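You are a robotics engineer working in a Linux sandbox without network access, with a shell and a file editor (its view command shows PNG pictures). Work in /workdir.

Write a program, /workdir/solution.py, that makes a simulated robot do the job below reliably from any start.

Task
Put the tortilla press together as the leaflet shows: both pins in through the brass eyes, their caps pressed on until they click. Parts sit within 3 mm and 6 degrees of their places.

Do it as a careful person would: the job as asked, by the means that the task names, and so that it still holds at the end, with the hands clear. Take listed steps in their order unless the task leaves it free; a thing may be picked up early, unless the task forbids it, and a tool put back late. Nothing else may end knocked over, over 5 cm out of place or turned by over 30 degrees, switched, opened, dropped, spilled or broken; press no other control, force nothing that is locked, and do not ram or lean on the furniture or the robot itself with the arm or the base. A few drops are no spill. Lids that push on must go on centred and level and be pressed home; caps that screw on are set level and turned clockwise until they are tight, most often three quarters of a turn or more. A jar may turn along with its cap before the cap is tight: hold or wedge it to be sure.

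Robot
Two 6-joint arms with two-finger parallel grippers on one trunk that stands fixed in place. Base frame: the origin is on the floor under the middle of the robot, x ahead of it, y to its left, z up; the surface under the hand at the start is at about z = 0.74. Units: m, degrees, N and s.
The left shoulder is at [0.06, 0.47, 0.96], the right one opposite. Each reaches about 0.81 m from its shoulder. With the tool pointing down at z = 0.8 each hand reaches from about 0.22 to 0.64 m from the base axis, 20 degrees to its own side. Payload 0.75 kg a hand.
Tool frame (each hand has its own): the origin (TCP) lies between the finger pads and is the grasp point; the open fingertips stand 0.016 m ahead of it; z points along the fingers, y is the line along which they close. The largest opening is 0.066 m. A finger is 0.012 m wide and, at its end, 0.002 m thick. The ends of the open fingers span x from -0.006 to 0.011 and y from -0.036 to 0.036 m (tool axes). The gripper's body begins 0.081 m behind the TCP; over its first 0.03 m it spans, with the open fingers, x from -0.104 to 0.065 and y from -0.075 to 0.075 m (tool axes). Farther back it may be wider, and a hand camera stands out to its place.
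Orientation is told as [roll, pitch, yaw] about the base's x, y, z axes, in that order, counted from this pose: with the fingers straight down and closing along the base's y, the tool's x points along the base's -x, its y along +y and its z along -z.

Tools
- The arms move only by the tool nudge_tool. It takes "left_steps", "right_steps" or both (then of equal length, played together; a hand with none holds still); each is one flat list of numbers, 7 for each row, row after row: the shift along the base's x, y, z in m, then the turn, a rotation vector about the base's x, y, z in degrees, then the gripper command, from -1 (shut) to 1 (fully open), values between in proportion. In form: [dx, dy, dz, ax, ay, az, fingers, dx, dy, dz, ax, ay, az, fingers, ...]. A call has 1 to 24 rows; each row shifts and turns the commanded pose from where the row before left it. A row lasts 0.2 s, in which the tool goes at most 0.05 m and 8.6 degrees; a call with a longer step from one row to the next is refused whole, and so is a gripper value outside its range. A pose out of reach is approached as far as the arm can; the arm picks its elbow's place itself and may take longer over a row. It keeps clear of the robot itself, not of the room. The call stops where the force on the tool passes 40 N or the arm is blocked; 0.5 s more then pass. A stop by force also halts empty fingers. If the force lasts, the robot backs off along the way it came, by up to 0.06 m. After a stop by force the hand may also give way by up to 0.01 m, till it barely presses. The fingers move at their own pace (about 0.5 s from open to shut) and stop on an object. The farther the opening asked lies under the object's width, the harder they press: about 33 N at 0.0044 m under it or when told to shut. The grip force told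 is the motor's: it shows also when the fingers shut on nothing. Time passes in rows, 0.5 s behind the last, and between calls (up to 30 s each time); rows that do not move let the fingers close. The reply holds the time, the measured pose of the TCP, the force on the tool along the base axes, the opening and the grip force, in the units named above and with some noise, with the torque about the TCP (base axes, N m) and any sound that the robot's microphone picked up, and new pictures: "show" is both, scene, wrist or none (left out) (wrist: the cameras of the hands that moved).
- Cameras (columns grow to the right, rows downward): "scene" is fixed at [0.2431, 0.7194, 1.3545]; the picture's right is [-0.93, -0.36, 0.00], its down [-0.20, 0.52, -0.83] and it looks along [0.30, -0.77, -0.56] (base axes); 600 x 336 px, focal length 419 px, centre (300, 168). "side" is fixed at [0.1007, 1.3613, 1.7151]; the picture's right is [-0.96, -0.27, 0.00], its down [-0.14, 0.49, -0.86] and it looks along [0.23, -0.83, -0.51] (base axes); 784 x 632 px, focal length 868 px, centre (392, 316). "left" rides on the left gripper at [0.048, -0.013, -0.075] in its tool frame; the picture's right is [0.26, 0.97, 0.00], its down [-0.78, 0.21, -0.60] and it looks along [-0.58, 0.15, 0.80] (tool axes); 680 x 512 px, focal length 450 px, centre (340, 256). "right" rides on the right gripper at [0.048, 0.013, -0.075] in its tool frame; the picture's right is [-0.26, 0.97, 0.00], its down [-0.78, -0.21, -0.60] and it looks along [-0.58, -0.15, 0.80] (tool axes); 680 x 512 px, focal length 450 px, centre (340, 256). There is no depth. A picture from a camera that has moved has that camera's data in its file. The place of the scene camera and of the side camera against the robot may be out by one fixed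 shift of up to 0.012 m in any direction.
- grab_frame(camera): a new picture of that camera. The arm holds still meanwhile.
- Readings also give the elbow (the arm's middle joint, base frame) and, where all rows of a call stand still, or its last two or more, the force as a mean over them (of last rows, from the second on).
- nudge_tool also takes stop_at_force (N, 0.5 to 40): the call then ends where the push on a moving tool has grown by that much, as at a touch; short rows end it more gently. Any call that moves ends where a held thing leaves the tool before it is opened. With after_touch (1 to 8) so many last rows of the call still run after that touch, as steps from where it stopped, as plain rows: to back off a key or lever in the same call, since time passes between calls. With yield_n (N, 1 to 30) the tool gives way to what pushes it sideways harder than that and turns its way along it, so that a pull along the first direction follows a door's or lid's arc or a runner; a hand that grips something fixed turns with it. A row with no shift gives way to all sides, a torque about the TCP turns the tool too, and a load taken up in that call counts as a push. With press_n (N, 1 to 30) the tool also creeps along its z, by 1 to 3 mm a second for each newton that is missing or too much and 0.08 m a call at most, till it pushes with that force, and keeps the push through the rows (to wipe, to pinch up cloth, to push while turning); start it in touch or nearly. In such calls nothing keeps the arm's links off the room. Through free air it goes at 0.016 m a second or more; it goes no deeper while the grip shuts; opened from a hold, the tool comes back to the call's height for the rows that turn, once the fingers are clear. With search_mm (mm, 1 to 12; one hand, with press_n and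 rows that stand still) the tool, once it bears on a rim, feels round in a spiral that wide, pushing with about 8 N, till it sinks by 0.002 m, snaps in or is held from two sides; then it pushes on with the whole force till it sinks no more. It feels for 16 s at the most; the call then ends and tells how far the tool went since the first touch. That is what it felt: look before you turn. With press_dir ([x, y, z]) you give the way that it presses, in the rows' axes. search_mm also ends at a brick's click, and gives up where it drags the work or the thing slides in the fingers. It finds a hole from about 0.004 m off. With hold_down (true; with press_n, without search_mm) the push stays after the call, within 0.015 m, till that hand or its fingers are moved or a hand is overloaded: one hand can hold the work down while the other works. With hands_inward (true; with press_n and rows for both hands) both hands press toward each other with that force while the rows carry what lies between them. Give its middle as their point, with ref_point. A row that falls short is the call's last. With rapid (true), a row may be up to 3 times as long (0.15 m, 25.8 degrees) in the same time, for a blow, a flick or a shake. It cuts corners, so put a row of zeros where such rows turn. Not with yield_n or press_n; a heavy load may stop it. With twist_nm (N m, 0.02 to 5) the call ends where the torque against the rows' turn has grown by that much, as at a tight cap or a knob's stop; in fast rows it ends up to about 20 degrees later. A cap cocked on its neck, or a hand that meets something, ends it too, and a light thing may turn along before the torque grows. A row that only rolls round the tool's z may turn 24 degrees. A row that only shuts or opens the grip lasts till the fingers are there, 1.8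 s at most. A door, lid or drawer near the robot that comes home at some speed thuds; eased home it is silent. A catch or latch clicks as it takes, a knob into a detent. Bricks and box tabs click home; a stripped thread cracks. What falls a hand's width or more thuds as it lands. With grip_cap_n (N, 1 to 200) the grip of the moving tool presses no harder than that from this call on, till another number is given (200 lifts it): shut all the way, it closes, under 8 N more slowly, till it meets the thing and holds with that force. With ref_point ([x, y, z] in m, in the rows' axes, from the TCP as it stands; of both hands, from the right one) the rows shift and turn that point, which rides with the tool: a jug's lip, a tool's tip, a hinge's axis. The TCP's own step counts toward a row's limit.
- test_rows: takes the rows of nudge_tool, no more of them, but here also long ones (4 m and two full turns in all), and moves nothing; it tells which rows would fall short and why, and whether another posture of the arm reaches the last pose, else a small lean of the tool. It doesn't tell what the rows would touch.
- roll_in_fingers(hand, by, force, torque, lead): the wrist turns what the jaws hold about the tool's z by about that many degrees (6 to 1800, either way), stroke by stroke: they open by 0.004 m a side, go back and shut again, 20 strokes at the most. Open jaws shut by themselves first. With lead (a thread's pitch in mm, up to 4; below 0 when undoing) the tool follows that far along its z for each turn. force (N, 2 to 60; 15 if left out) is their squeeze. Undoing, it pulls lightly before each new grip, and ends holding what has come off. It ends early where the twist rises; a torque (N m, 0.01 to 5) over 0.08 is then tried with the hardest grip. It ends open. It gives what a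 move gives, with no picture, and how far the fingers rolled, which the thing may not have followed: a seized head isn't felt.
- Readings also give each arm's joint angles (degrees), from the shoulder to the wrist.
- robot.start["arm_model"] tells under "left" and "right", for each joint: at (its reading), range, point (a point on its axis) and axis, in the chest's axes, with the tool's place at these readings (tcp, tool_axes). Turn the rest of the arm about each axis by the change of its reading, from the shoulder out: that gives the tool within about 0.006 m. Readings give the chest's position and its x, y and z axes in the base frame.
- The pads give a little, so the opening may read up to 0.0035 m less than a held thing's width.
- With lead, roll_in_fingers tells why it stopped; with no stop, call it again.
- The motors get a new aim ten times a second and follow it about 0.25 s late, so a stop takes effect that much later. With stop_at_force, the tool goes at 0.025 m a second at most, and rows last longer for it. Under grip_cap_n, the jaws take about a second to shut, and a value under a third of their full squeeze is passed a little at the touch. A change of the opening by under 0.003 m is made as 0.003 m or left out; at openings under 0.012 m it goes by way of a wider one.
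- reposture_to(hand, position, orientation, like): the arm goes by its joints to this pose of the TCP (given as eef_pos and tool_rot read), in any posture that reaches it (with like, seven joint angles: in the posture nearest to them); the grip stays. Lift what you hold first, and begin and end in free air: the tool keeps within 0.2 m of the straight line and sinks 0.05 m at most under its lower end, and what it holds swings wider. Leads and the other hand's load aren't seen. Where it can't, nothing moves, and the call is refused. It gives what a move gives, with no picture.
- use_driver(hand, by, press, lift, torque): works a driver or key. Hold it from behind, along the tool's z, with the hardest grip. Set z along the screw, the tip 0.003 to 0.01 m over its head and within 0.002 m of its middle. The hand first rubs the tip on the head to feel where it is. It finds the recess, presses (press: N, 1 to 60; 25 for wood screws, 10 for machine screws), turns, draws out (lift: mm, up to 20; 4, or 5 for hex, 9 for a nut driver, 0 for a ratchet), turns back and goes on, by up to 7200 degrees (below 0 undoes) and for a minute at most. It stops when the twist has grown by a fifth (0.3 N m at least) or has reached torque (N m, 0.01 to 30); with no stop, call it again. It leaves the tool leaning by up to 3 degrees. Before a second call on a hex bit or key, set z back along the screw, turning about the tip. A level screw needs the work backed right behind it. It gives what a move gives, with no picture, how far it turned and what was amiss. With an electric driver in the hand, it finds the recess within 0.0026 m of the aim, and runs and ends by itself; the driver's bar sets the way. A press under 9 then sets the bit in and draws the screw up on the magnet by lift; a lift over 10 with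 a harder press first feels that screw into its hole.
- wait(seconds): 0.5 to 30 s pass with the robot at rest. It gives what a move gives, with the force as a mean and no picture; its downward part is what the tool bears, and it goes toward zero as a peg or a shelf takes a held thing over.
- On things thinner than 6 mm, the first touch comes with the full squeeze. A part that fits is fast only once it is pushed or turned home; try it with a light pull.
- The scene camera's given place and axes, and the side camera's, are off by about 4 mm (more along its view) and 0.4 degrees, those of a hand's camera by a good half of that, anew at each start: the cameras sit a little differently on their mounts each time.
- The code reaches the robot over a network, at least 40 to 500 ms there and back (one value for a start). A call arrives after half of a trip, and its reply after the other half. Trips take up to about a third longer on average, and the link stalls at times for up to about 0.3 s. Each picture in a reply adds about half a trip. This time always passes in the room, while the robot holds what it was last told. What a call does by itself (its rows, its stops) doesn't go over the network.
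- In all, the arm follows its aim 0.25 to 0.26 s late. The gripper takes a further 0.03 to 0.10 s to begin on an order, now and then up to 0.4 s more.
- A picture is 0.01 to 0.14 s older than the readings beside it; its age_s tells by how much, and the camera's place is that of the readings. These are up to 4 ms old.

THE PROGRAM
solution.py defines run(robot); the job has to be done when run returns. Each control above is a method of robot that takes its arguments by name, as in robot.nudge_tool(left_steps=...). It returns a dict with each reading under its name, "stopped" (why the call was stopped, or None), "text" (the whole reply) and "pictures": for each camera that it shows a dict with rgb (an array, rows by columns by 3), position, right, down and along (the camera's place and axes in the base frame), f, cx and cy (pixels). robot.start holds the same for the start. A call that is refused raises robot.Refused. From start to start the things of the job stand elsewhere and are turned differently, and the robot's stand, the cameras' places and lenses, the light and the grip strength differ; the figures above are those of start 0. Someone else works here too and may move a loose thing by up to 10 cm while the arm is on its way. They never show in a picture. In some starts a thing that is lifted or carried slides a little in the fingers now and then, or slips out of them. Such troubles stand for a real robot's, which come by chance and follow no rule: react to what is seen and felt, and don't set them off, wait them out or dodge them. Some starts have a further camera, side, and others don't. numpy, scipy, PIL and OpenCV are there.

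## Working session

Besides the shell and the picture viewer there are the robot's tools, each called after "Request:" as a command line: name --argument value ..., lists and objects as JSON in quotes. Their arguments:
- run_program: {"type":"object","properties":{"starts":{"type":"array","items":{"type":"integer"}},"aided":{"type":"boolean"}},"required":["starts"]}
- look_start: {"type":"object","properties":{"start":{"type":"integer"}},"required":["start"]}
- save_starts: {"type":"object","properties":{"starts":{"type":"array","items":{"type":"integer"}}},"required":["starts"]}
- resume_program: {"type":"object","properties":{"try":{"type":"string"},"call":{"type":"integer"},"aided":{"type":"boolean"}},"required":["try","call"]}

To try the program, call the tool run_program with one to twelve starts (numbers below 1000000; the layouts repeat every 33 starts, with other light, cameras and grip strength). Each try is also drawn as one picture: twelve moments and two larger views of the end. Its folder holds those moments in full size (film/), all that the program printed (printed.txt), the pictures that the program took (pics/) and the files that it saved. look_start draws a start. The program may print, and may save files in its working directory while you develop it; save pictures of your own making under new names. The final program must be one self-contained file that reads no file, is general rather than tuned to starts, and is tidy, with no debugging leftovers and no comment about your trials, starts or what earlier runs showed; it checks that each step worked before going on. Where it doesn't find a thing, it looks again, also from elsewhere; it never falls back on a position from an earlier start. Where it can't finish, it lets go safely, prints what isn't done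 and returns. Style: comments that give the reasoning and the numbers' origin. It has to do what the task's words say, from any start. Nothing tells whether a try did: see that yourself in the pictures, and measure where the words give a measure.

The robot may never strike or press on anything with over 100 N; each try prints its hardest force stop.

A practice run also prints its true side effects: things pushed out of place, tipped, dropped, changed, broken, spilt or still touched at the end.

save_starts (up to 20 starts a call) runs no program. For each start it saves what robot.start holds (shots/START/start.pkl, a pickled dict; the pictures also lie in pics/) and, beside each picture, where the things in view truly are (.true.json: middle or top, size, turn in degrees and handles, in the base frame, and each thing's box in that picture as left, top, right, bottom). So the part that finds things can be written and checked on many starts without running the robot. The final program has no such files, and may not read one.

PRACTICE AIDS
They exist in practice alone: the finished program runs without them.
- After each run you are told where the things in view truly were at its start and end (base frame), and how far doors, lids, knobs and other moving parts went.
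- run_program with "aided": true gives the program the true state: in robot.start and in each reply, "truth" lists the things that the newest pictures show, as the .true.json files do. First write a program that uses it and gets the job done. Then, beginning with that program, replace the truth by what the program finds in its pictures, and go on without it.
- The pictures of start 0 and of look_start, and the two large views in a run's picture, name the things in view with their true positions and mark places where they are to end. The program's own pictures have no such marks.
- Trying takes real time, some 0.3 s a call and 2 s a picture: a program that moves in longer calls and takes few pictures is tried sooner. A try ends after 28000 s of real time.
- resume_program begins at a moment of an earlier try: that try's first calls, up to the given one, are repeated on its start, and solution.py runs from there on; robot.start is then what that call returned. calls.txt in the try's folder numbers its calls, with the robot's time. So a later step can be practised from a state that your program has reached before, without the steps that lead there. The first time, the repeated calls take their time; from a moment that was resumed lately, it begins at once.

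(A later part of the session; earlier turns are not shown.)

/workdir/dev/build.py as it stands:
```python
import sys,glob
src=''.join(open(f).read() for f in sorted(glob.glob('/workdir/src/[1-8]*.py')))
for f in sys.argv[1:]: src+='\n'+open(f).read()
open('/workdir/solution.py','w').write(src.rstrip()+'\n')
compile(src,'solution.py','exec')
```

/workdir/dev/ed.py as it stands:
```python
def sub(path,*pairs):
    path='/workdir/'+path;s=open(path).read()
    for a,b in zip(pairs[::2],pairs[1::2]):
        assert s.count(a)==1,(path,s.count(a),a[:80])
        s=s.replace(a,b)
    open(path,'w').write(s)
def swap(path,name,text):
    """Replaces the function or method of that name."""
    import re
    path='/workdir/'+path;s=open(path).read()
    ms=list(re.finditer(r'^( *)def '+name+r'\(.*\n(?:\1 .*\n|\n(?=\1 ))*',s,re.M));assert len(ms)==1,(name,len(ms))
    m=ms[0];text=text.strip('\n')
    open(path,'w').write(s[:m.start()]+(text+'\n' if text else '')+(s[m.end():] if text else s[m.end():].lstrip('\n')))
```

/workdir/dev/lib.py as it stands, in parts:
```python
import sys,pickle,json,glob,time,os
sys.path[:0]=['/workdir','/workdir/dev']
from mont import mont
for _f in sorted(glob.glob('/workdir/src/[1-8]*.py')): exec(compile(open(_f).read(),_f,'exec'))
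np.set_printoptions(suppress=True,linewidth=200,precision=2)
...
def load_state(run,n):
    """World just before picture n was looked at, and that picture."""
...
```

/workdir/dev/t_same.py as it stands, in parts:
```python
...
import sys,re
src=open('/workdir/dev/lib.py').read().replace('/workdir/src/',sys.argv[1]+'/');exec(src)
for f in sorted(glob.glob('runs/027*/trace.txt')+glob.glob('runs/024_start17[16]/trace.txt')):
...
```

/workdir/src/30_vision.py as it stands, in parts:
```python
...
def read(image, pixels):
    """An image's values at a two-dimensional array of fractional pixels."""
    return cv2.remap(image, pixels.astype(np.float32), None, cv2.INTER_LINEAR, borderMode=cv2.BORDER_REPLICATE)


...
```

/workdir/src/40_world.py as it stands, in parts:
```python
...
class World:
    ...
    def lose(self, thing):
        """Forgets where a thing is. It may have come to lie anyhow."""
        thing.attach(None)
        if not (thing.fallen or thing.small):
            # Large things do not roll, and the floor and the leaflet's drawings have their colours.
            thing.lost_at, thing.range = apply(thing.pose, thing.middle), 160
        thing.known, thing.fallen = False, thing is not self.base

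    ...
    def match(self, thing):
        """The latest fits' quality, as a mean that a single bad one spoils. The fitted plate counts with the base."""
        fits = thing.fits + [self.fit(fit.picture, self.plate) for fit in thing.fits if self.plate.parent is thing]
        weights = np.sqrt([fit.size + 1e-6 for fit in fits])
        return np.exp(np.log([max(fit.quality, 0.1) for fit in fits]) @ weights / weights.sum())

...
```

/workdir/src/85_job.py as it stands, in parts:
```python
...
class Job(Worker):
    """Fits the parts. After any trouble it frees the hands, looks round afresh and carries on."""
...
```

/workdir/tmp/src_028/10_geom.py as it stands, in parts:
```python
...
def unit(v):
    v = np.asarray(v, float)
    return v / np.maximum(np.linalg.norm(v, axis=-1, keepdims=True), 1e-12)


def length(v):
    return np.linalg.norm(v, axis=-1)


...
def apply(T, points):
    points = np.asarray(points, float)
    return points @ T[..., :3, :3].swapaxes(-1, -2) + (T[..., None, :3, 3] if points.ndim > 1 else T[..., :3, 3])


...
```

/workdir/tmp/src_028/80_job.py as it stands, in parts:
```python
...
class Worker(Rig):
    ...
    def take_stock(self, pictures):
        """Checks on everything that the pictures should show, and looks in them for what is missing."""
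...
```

```bash
cd /workdir && sed -n '/    def lose/,$p' src/40_world.py
```

```text
    def lose(self, thing):
        """Forgets where a thing is. It may have come to lie anyhow."""
        thing.attach(None)
        if not (thing.fallen or thing.small):
            # Large things do not roll, and the floor and the leaflet's drawings have their colours.
            thing.lost_at, thing.range = apply(thing.pose, thing.middle), 160
        thing.known, thing.fallen = False, thing is not self.base

    def measure(self, frame, origin, information, pull):
        """Takes in a measured twist of `frame` against `origin`, as its information and that times the twist."""
        T, H = frame.seen_from(origin)
        shared = self.covariance @ H.T
        spread = H @ shared
        damping = np.linalg.inv(np.eye(6) + information @ spread)
        wanted = T @ twist_pose(spread @ damping @ pull)
        gain = shared @ np.linalg.inv(spread + 1e-9 * np.eye(6))
        # The errors are too large for one linear step to land on the wanted pose.
        for _ in range(3):
            step = gain @ twist_of(inverse(frame.pose) @ (origin.pose if origin else np.eye(4)) @ wanted)
            for member in self.members:
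                member.correct(step[member.rows])
        H = frame.seen_from(origin)[1]
        shared = self.covariance @ H.T
        loss = shared @ np.linalg.solve(np.eye(6) + information @ H @ shared, information) @ shared.T
        self.covariance = self.covariance - (loss + loss.T) / 2

    def absorb(self, frame, fit):
        """Takes in a fit, allowing for what the model and the readings may be off by."""
        eye = inverse(fit.pose)[:3, 3]
        sight = fit.centre - eye
        # An outline a little too wide or narrow looks like a change of distance.
        depth = sight * (0.15 + 0.2 * length(sight) / fit.picture.f) / fit.extent
        noise = np.diag(spread_of(0.1 + 0.0006 * length(sight), 0.1 + 8 / fit.extent) ** 2)
        noise[:3, :3] += np.outer(depth, depth)
        A = adjoint(shift(*fit.centre))
        damping = np.linalg.inv(np.eye(6) + fit.information @ A @ noise @ A.T)
        self.measure(frame, fit.picture.camera, damping @ fit.information, damping @ fit.pull)

    def others(self, thing, camera):
        """Everything else that a camera may see, in its frame."""
        bodies = self.bodies(without=[thing])
        for arm in self.arms:
            bodies += [(arm.fingers, arm.tool.pose)] if arm.camera is camera else arm.bodies()
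        back = inverse(camera.pose)
        return [(solids, back @ T) for solids, T in bodies]

    def fit(self, picture, thing, search=None):
        T, H = thing.seen_from(picture.camera)
        spread = H @ self.covariance @ H.T + np.diag(spread_of(0.2, 0.1) ** 2)
        return Fit(picture, thing.solids, T, spread, self.others(thing, picture.camera), search)

    def track(self, thing, pictures, choosy=True):
        """Fits a thing in each picture in turn, and returns those in which it was too vague for that."""
        vague = []
        for picture in pictures:
            fit = self.fit(picture, thing)
            # A short piece of outline matches something anywhere, given enough leeway.
            if choosy and fit.size < 6 + 2.5 * fit.leeway:
                vague.append(picture)
                continue
            thing.fits = thing.fits + [fit]
            if fit.quality > FAIR_FIT:
                self.absorb(thing, fit)
                thing.tell_ends(fit)
        return vague

    def match(self, thing):
        """The latest fits' quality, as a mean that a single bad one spoils. The fitted plate counts with the base."""
        fits = thing.fits + [self.fit(fit.picture, self.plate) for fit in thing.fits if self.plate.parent is thing]
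        weights = np.sqrt([fit.size + 1e-6 for fit in fits])
        return np.exp(np.log([max(fit.quality, 0.1) for fit in fits]) @ weights / weights.sum())

    def pursue(self, thing, pictures, doubted):
        """Tracks a thing where it is expected or, if the pictures like that much better, a little way off."""
        start, fresh = self.snapshot(), not thing.fits
        vague = self.track(thing, pictures)
        shown, size = [fit.picture for fit in thing.fits], sum(fit.size for fit in thing.fits)
        if fresh and (size > 15 if doubted else size > 80 and thing.loose) and self.match(thing) < 0.65:
            best, record = self.snapshot(), max(self.match(thing) + 0.12, GOOD_FIT)
            for first in range(len(shown)):
                self.restore(start)
                thing.jolt()
                self.track(thing, shown[first:] + shown[:first], choosy=False)
                match = self.match(thing)
                if match > record and sum(fit.size for fit in thing.fits) > 0.6 * size:
                    best, record = self.snapshot(), match
            self.restore(best)
        if doubted and shown and thing.kind in RAILS:
            self.check_ends(thing, shown)
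        return vague

    def check_ends(self, thing, pictures):
        """Slides a bar along its length if the pictures show its edges to stop short, or to run on."""
        gains = sum(fit.gains(*RAILS[thing.kind]) for fit in thing.fits)
        # Each 10 mm that is plainly wrong gains about a half. The less is gained, the better the new fit has to be.
        if gains.max() > 0.5:
            former, record = self.snapshot(), max(self.match(thing) + 0.1 * (1.1 - gains.max()), GOOD_FIT + 0.1)
            thing.rethink(shift(y=SLIDES[gains.argmax()]))
            thing.loosen((0, 6, 0, 0, 0, 0))
            thing.fits = []
            self.track(thing, pictures, choosy=False)
            if self.match(thing) < record or sum(fit.size for fit in thing.fits) < 50:
                self.restore(former)

    def observe(self, pictures, things, doubted=()):
        for thing in self.things:
            thing.fits = []
            thing.loosen(spread_of(0.06, 0.02))
        tasks = {thing: pictures for thing in self.things if thing.placed and thing in things}
        # What was too vague at first gets a second turn, when the rest has shown where the camera is.
        for _ in range(2):
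            tasks = {thing: self.pursue(thing, left, thing in doubted) for thing, left in tasks.items()}

    def find_in_hand(self, thing, pictures):
        """Tries a held thing at a fan of angles, in case it has swung in the fingers otherwise than thought."""
        best, record = self.snapshot(), max(GOOD_FIT, self.match(thing) + 0.04 if thing.seen else 0)
        thing.jolt()
        start, angles = self.snapshot(), np.r_[-80:81:16, -8, 8]
        for T in shift(*PINCH) @ turn("y", angles) @ shift(*-PINCH) @ thing.local:
            self.restore(start)
            thing.local, thing.fits = T, []
            self.track(thing, pictures, choosy=False)
            if min(fit.size for fit in thing.fits) > 25 and self.match(thing) > record:
                best, record = self.snapshot(), self.match(thing)
        self.restore(best)

    def levels_for(self, thing):
        """The heights of the surfaces on which a thing may lie."""
        if thing in (self.board, self.leaflet):
            return [TABLE]
        if thing.fallen:
            return [BOARD, TABLE, *(BOARD + height for height in (22, 42, 62, 80))]     # base, plate, rib, block
        if thing.small:
            return [BOARD, TABLE] + [self.plate.pose[2, 3] + 16] * self.plate.known
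        return [BOARD]

    def hover(self, thing, poses, count):
        """How far a thing at these poses is from being borne all round its middle, going by so many of its points."""
        points = apply(poses, sample(thing.skin, count))
        gaps = gap(points[..., None, :], self.bodies([thing]) + [(TABLE_TOP, self.board.pose)])
        toward = (points - apply(poses, [thing.middle])) @ apply(turn("z", range(0, 360, 45)), X).T > -20
        return np.where(toward, gaps[..., None], np.inf).min(-2).max(-1)

    def places(self, picture, kind, rest, level):
        """Level frames on a grid, where the picture might show such a thing resting."""
        if kind == "board":
            x, y, yaw = grid(range(330, 630, 12), range(-220, 221, 12), range(-105, -74, 3)).T
        elif kind == "leaflet":
            x, y, yaw = (grid(range(230, 430, 12), range(-360, 361, 15), range(-120, -59, 5))
                         + (*self.board.pose[:2, 3], 0)).T
        else:
            # Some pixel of the thing's most telling colour must show this point of it.
            colour = WALNUT if kind in ("base", "plate") else MODELS[kind][0].colour
            points = top_view(kind, rest)[colour]
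            anchor = points[np.minimum(length(points - points[:, None]), 15).sum(1).argmin()]
            step, turns = (8, 60) if colour == WALNUT else (4, 48 if kind == "pin" else 16)
            if self.board.known:
                spots = apply(self.board.pose, grid(range(-470, 471, step), range(-230, 311, step), [0]))
            else:
                spots = grid(range(220, 780, step), range(-560, 561, step), [0.0])
            spots[:, 2] = level + anchor[2]
            pixels = picture.project(apply(inverse(picture.camera.pose), spots))
            spots = spots[picture.holds(pixels) & (picture.like(colour, pixels) > 0.5)]
            frames = shift(*spots.T)[:, None] @ turn("z", np.arange(turns) * 360 / turns) @ shift(*-anchor)
            return frames.reshape(-1, 4, 4)
        return shift(x, y, level) @ turn("z", yaw)

    def proposals(self, picture, thing, near, radius):
        """Poses at which the picture's colours suit the thing, the best and most varied first."""
        found, picture = [], picture.for_search(self.others(thing, picture.camera))
        for (rest, posture), level in itertools.product(enumerate(thing.postures), self.levels_for(thing)):
            places = self.places(picture, thing.kind, rest, level)
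            places = places[length(apply(places @ posture, thing.middle)[:, :2] - near[:2]) < radius]
            if self.board.known and thing is not self.leaflet:
                # Something has to bear the thing, and nothing to be in its way.
                skin = apply(posture, thing.skin)
                feet = apply(places, [skin[skin[:, 2] < 6.5].mean(0) * (1, 1, 0)])
                places = places[gap(feet + 6 * Z, self.bodies(), 1) > -3.5]
                places = places[self.hover(thing, places @ posture, 50) < (18 if thing.fallen else 9)]
            for rank, (score, T) in enumerate(rank_by_colour(picture, thing.kind, rest, places, 8)):
                found.append((score * (0.9 if rest else 1) * 0.96 ** rank, T))
        return [T for _, T in sorted(found, key=lambda item: -item[0])]

    def snapshot(self):
        return self.covariance.copy(), [dict(vars(member)) for member in self.members]

    def restore(self, snapshot):
        self.covariance = snapshot[0].copy()
        for member, state in zip(self.members, snapshot[1]):
            vars(member).update(state)

    def doubles(self, thing):
        """The other pins and caps whose red heads are thought to be where this one's is."""
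        reds = self.pins + self.caps
        return [twin for twin in reds
                if thing in reds and twin is not thing and twin.placed and length((twin.pose - thing.pose)[:3, 3]) < 17]

    def try_pose(self, thing, T, spread, pictures, tried):
        """Fits a thing from the pose T in the first picture, then in the rest, and tells how well they bear it out."""
        level, rolled = inverse(T) @ shift(*apply(T, thing.middle)), abs(thing.pose[2, 0])
        thing.restart(None, T, spread, level)
        # The first search has to bridge the steps of the grid that the pose came from.
        leeway = np.minimum(spread, (5, 5, 3, 3, 3, 7 if thing is self.block else 4))
        if thing is self.board:
            leeway = (25, 8, 0.5, 0.1, 0.1, 2)
        A = adjoint(level) * leeway
        fit = self.fit(pictures[0], thing, search=A @ A.T)
        marks = apply(pictures[0].camera.pose @ fit.pose, thing.skin[::7])
        if fit.quality < GOOD_FIT or fit.weakest < 0.3 or any(length(marks - old).max() < 2.5 for old in tried):
            return 0.0
        # A glimpse is not enough: with its shaft out of sight, any cap would pass for a pin.
        if fit.share_in_view() < (0.6 if thing.small else 0.3 * thing.fallen):
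            return 0.0
        tried.append(marks)
        self.absorb(thing, fit)
        if any(twin.parent or twin.kind != thing.kind for twin in self.doubles(thing)):
            return 0.0
        # Only a fall rolls the lever over.
        thing.votes = -0.6 * abs(abs((T @ thing.lookalikes)[:, 2, 0]) - rolled) * (not thing.fallen)
        thing.tell_ends(fit)
        thing.known, thing.fits = True, [fit]
        self.track(thing, pictures[1:], choosy=False)
        bar = 0.35 + 0.06 * (spread is LYING_ANYHOW)        # a pose that is free to lean fits a little better anyway
        if thing.astray or spread is LYING_ANYHOW:
            sunk = -gap(apply(thing.pose, thing.skin), self.bodies([thing]), -2) - 2
            bar += 0.015 * max(sunk, self.hover(thing, thing.pose, len(thing.skin)) - 6)
        scores = [np.sqrt(fit.size) * (fit.quality - bar) for fit in thing.fits if fit.size >= 3]
        # A fallen thing has so many poses that one picture is easily matched, so dissent counts twice.
        return sum(scores) + min(*scores, 0) * thing.fallen

    def find(self, thing, pictures, nearby=False):
        """Looks for a thing afresh. Of the poses that any picture suggests, takes the one they all bear out best.

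        Unless it is to be found `nearby`, a known thing keeps its pose if that was better borne out.
        """
        former, where = [thing.pose] * nearby, (thing.lost_at, thing.range)
        if nearby and not thing.astray:
            where = apply(thing.pose, thing.middle), 150
        if thing is self.block and thing.fallen and self.plate.known:
            former.append(self.plate.pose @ SOCKET)         # it may have dropped into its hole
        thing.fits, thing.range = [], thing.range + 8       # each search goes a little wider
        best, record, tried = self.snapshot(), thing.score * (thing.known and not nearby), []
        thing.known = False
        start = self.snapshot()

        def consider(poses, order):
            nonlocal best, record
            for T, spread in itertools.product(poses, [LYING, LYING_ANYHOW][:1 + thing.fallen]):
                self.restore(start)
                thing.score = self.try_pose(thing, T, spread, order, tried)
                if thing.score > record:
                    best, record = self.snapshot(), thing.score
            self.restore(best)

        for first, picture in enumerate(pictures):
            self.restore(start)
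            order = pictures[first:] + pictures[:first]
            # Colour tells little of a lever that lies on the walnut of the press, so more of its poses get a try.
            count = 10 + (15 if thing is self.lever and thing.fallen else 5 if nearby else 2) * len(thing.postures)
            consider(former + self.proposals(picture, thing, *where)[:count], order)
            if thing.astray and record > 0:
                # Its long edges match wherever it is along them.
                consider(thing.pose @ shift(y=range(-48, 49, 12)), order)
        for twin in self.doubles(thing):
            if record > 0 and twin.loose:
                self.lose(twin)
        return record > 0
```

```bash
cd /workdir && dev/mo 030_223 2 0.9 613 618 713 >/dev/null; grep -n -A16 "def for_search" src/30_vision.py; awk '$1>=601 && $1<=624' runs/030_start223/trace.txt | grep seen | cut -c1-330; grep -n "doubles" src/*.py
```

```text
51:    def for_search(self, bodies):
52-        """A copy in which the colours that these bodies explain say nothing for or against another thing."""
53-        rest = copy.copy(self)
54-        rest.likeness = self.likeness.copy()
55-        # Steel has the board's colour; what tells it apart is that it is nowhere even.
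56-        slope = np.hypot(*np.gradient(cv2.GaussianBlur(self.tone[..., 1], (0, 0), 1.2)))
57-        rest.likeness[STEEL] *= np.clip(cv2.dilate(slope, np.ones((5, 5))) / 0.035, 0, 1)
58-        for solids, T in bodies:
59-            for solid in solids:
60-                corners = apply(T, [*solid.a, *solid.b])
61-                if solid.colour != GREY and corners[:, 2].min() > 5:
62-                    hull = cv2.convexHull(self.project(corners).round().astype(np.int32))
63-                    for colour in (solid.colour, GREY):
64-                        cv2.fillConvexPoly(rest.likeness[colour], hull, 0.35)
65-                        cv2.polylines(rest.likeness[colour], [hull], True, 0.35, 4)
66-        return rest
67-
 611     seen [610, 611] bas:s40/16,s72/144 pla:s73/24,s84/75 boa:s86/106,s85/246 lev:s85/33,s80/71 lea:s71/167,s64/193  | top plate [ 0.9 -0.4 -0.5] 1.2 | lever [0.3 1.1 0.6] 1.5
 613     seen [613] bas:r65/105 pla:r57/22 boa:r80/197 lev:r86/17 lea:r65/104 pin:r75/36  | top plate [ 0.8 -0.4 -0.5] 1.2 | lever [0.3 1.  0.5] 1.5 | hinge pin [ 0.8 -0.2  1.2] 1.1
 615     seen [615] boa:r81/176 lea:r54/32 
 618     seen [618] bas:l81/128 pla:l91/74 boa:l79/141 lev:l82/116 lea:l73/74 pin:l79/20 pin:l90/18 cap:l78/38 cap:l69/35  | top plate [ 0.8 -0.4 -0.5] 1.2 | lever [0.3 1.  0.5] 1.6 | lever pin [ 0.4  0.6 -0.2] 0.7 | hinge pin [ 0.7 -0.   0.9] 1.0 | hinge cap [ 0.7 -0.5  0.1] 1.4 | hinge cap [72.3  1.2 -8.1] 93.8
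 620     seen [620] bas:l70/159 pla:l84/82 boa:l77/128 lev:l53/39 lea:l65/27 blo:l45/9 cap:l82/34  | top plate [ 0.8 -0.4 -0.5] 1.2 | lever [0.2 0.9 0.5] 1.6 | wear block [-0.1  0.3  0.1] 1.0 | hinge cap [ 0.7 -0.5  0.1] 1.2
 622         seen [622] bas:r57/104 pla:r57/68 boa:r88/90  | top plate [ 0.9 -0.5 -0.6] 1.2
 624         seen [624] bas:r70/211 pla:r54/86 boa:r80/19  | top plate [ 0.9 -0.4 -0.6] 1.2
src/40_world.py:444:    def doubles(self, thing):
src/40_world.py:468:        if any(twin.parent or twin.kind != thing.kind for twin in self.doubles(thing)):
src/40_world.py:516:        for twin in self.doubles(thing):
```

View /workdir/tmp/m1.png

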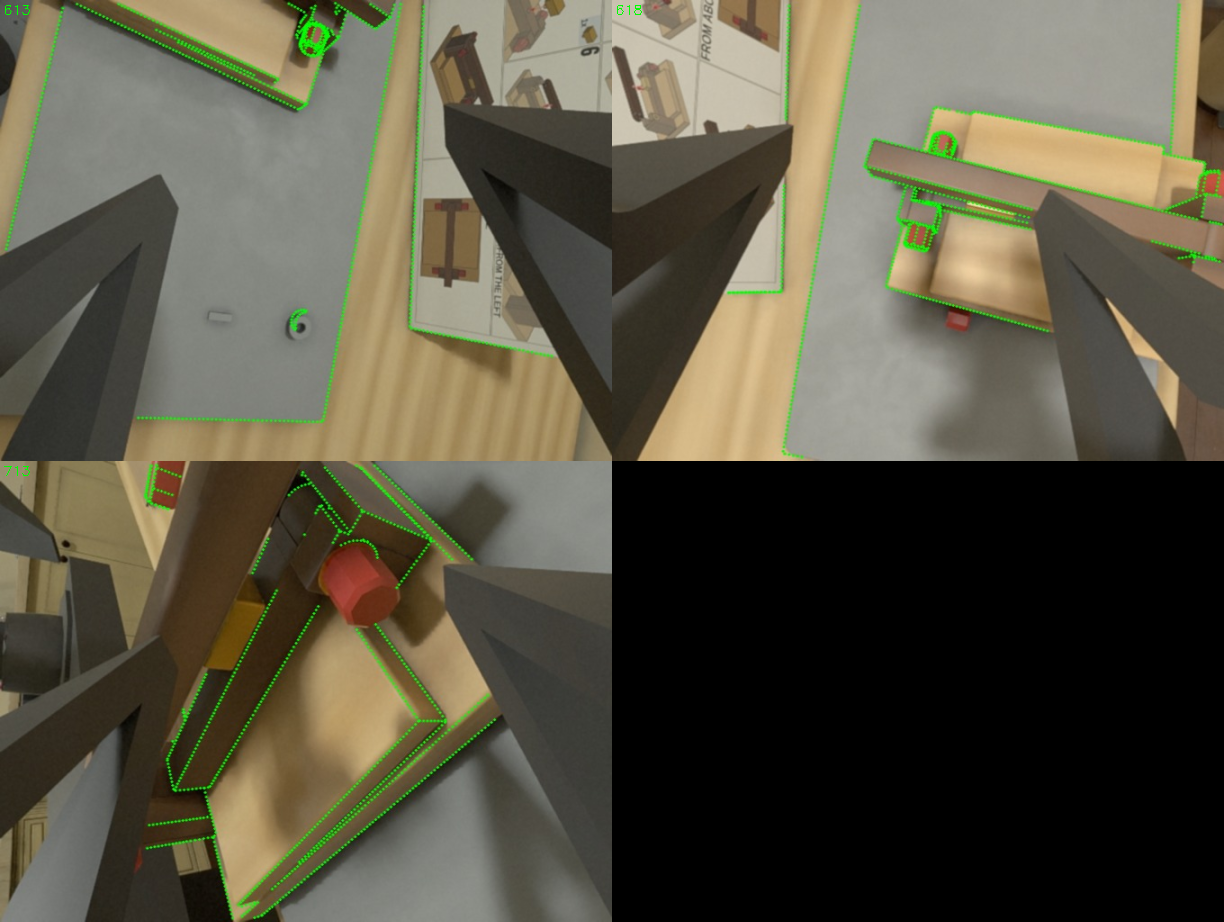

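```bash
cd /workdir && rm -rf tmp/src_030 && cp -r src tmp/src_030 && cat > tmp/e6.py <<'EOF'
import sys; sys.path.insert(0,'/workdir/dev')
from ed import *
swap('src/40_world.py','doubles','''
    def doubles(self, thing, sight=np.zeros(3)):
        """The other pins and caps whose red heads are thought to be where this one's is.

        One picture tells distance poorly, so what lies between them along its line of `sight` counts little.
        """
        reds, squash = self.pins + self.caps, np.eye(3) - 0.8 * np.outer(sight, sight)
        return [twin for twin in reds if thing in reds and twin is not thing and twin.placed
                and length(squash @ (twin.pose - thing.pose)[:3, 3]) < 17]
''')
sub('src/40_world.py','''        if any(twin.parent or twin.kind != thing.kind for twin in self.doubles(thing)):
''','''        sight = unit((thing.pose - pictures[0].camera.pose)[:3, 3])
        if any(twin.parent or twin.kind != thing.kind for twin in self.doubles(thing, sight)):
''')
EOF
python3 tmp/e6.py; cat > dev/t_ghost.py <<'EOF'
import sys,re
exec(open('/workdir/dev/lib.py').read().replace('/workdir/src/',sys.argv[1]+'/'))
cases=[('030_start223',n) for n in (613,618,630,635,647,666,683,701,706)]+[('030_start228',666),('030_start228',690)]
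for f in sorted(glob.glob('runs/029*/trace.txt')+glob.glob('runs/030_start2[23][06]/trace.txt')+glob.glob('runs/027_start21[348]/trace.txt')):
    lost=False
    for l in open(f,errors='ignore'):
        lost|='TROUBLE' in l
        m=re.match(r' *(\d+) {5}find (cap|pin) True',l)
        if m and lost: cases.append((f.split('/')[1],int(m[1])))
for run,n in cases:
    w,p=load_state(run,n);job=Job.__new__(Job);job.world=w;job.arms=w.arms;job.fixed=[]
    if run=='030_start223':
        for t in w.caps:
            if t.loose: w.lose(t)
    gone=[t for t in w.pins+w.caps if not t.known]
    job.take_stock([p]);print(run,n,[(t.kind,apply(t.pose,t.middle).round() if t.known else None) for t in gone],flush=True)
EOF
(OMP_NUM_THREADS=1 timeout 500 python3 dev/t_ghost.py /workdir/src > tmp/s1.txt 2>&1 & OMP_NUM_THREADS=1 timeout 500 python3 dev/t_ghost.py /workdir/tmp/src_030 > tmp/s0.txt 2>&1; wait); paste tmp/s0.txt <(cut -d' ' -f3- tmp/s1.txt) | sed 's/array//g'
```

```text
030_start223 613 [('cap', ([497., -52., 826.]))]	[('cap', None)]
030_start223 618 [('cap', ([469., 106., 762.]))]	[('cap', ([469., 106., 762.]))]
030_start223 630 [('cap', ([495., -59., 839.]))]	[('cap', None)]
030_start223 635 [('cap', ([469., 106., 762.]))]	[('cap', ([469., 106., 762.]))]
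030_start223 647 [('cap', ([493., -53., 835.]))]	[('cap', None)]
030_start223 666 [('cap', ([493., -58., 839.]))]	[('cap', None)]
030_start223 683 [('cap', ([497., -52., 829.]))]	[('cap', None)]
030_start223 701 [('cap', ([495., -58., 837.]))]	[('cap', None)]
030_start223 706 [('cap', ([469., 106., 762.]))]	[('cap', ([469., 106., 762.]))]
030_start228 666 [('cap', ([498., -33., 834.]))]	[('cap', None)]
030_start228 690 [('cap', ([489., 124., 762.]))]	[('cap', ([489., 124., 762.]))]
029_start222 348 [('pin', ([428., -85., 760.]))]	[('pin', ([428., -85., 760.]))]
029_start222 480 [('cap', ([446., 127., 764.]))]	[('cap', ([446., 127., 764.]))]
029_start226 448 [('pin', ([441., -64., 760.]))]	[('pin', ([441., -64., 760.]))]
029_start227 431 [('pin', ([359., -95., 777.]))]	[('pin', ([359., -95., 777.]))]
029_start227 586 [('cap', ([358., 163., 762.]))]	[('cap', ([358., 163., 762.]))]
029_start229 524 [('pin', ([452., -73., 762.]))]	[('pin', ([452., -73., 762.]))]
029_start229 693 [('cap', ([477., 154., 762.]))]	[('cap', ([477., 154., 762.]))]
030_start226 437 [('pin', ([430., -66., 760.]))]	[('pin', ([430., -66., 760.]))]
030_start226 756 [('cap', ([434., 156., 762.]))]	[('cap', ([434., 156., 762.]))]
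030_start230 366 [('pin', ([ 494., -118.,  762.]))]	[('pin', ([ 494., -118.,  762.]))]
030_start230 545 [('cap', ([352., 164., 762.]))]	[('cap', ([352., 164., 762.]))]
```

```bash
cd /workdir && python3 dev/build.py && awk 'length>120' solution.py | wc -l && python3 -c "import solution; print('ok')" && grep -n -i -E "trace|imwrite|open\(|pickle|np\.save|start ?[0-9]+|trial|debug|TODO|truth|forced" solution.py; cp solution.py tmp/solution_031.py; rm -rf tmp/src_031; cp -r src tmp/src_031; ls -d runs/*start2{4,5}? ; diff tmp/solution_028.py solution.py | grep '^>' | cut -c3-
```

```text
0
ok
runs/027_start240
FINGER_ROOM = 17.0                    # between two things: a finger is 13 mm thick at their tops, and needs 4 of play
    def lying_about(self):
        return [thing for thing in self.things if thing.known and thing.loose and thing is not self.base]

    def doubles(self, thing, sight=np.zeros(3)):
        """The other pins and caps whose red heads are thought to be where this one's is.

        One picture tells distance poorly, so what lies between them along its line of `sight` counts little.
        """
        reds, squash = self.pins + self.caps, np.eye(3) - 0.8 * np.outer(sight, sight)
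        return [twin for twin in reds if thing in reds and twin is not thing and twin.placed
                and length(squash @ (twin.pose - thing.pose)[:3, 3]) < 17]
        sight = unit((thing.pose - pictures[0].camera.pose)[:3, 3])
        if any(twin.parent or twin.kind != thing.kind for twin in self.doubles(thing, sight)):
            # Both its ends need support. Sunk by this much, they are then 2 mm inside even the thin board.
            ends = apply(shift(z=-13.4) @ T, [[0, 0, 0], [TIP, 0, 0]])
        spots = apply(self.poses[2], thing.middle)
        for _ in range(1000):
            stage, row, column = blocked
            self.tables[stage][row, column] = np.inf
            if stage == 2:
                self.tables[2][length(spots - spots[row]) < 30] += 0.02     # places close by may be cramped too
            raise NoGrip(thing)
def room(thing, base_poses):
    """How far a thing lies from the base's sides, at the nearest of these poses."""
    return (abs(apply(inverse(base_poses) @ thing.pose, thing.skin)[..., :2]) - (90, 125)).max(-1).min()


def working_place(world, hemmed=None):
    """Where to slide the base: the pose, how early to turn it, and the loose things that are in the way.

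    A thing that is `hemmed` in by the base cannot be put aside, so the base has to get clear of it.
    """
    spots = grid((420, 440, 460), range(-40, 41, 20))
    if hemmed:
        spots = start[:2, 3] + sorted(grid(range(-30, 46, 15), range(-135, 136, 15)), key=length)
    for (x, y), yaw, early in itertools.product(spots, (-90, 90), (0, -1, 1)):
        swept = slid(start, goal, np.linspace(0.1, 1, 10), early)
        in_way = [thing for thing in world.lying_about()
                  if room(thing, swept) < min(14, room(thing, start) - 1) or room(thing, swept[-1]) < FINGER_ROOM + 6]
        if hemmed:
            cost -= min(room(hemmed, goal), 2 * FINGER_ROOM) / 6        # the soft arm may leave the base short
        if hemmed not in in_way:
            options.append((cost, goal, early, in_way))
    if not options:
        raise Trouble(f"the base cannot get clear of the {hemmed.kind}")
class NoGrip(Trouble):
    def __init__(self, thing):
        super().__init__(f"no hand can bring the {thing.kind} to its place")
        self.thing = thing


    def put_aside(self, things, base_pose, reserved):
        """Sets things down clear of the reserved bodies, where they can be fetched for a base at the given pose."""
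        self.world.reserved = reserved
        try:
            for thing in reversed(things):
                self.inspect(thing)
                move = Transfer(self.world, thing, next(seat for seat in self.seats if thing in seat.things), base_pose)
                self.pick(move)
                self.put_down(move.arm, move.place)
        finally:
            self.world.reserved = []

    def position_base(self, hemmed=None):
        goal, early, in_way = working_place(world, hemmed)
        if not hemmed and awkwardness(base.pose) < awkwardness(goal) + (3 if self.seats[0].part else 1.5):
        self.put_aside(in_way, goal, [(base.solids[:1], T) for T in slid(base.pose, goal, np.linspace(0, 1, 7), early)])
            if room(hemmed, base.pose) > FINGER_ROOM if hemmed else awkwardness(base.pose) < awkwardness(goal) + 0.8:
    def make_room(self, thing):
        """Moves away whatever lies so close beside a thing that a finger can hardly get down between them."""
        world, skin = self.world, apply(thing.pose, thing.skin)
        if -FINGER_ROOM < room(thing, world.base.pose) < 1.5 * FINGER_ROOM:
            self.position_base(thing)
        close = [other for other in world.lying_about() if other is not thing and gap(skin, [other.body]) < FINGER_ROOM]
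        around = shift(*grid((-15, 15), (-15, 15)).T) @ thing.pose
        self.put_aside(close, world.base.pose, [(thing.solids, T) for T in around])

            try:
                self.position_base()
                self.fill(seat)
            except NoGrip as trouble:
                self.make_room(trouble.thing)
                raisels: cannot access 'runs/*start25?': No such file or directory
```

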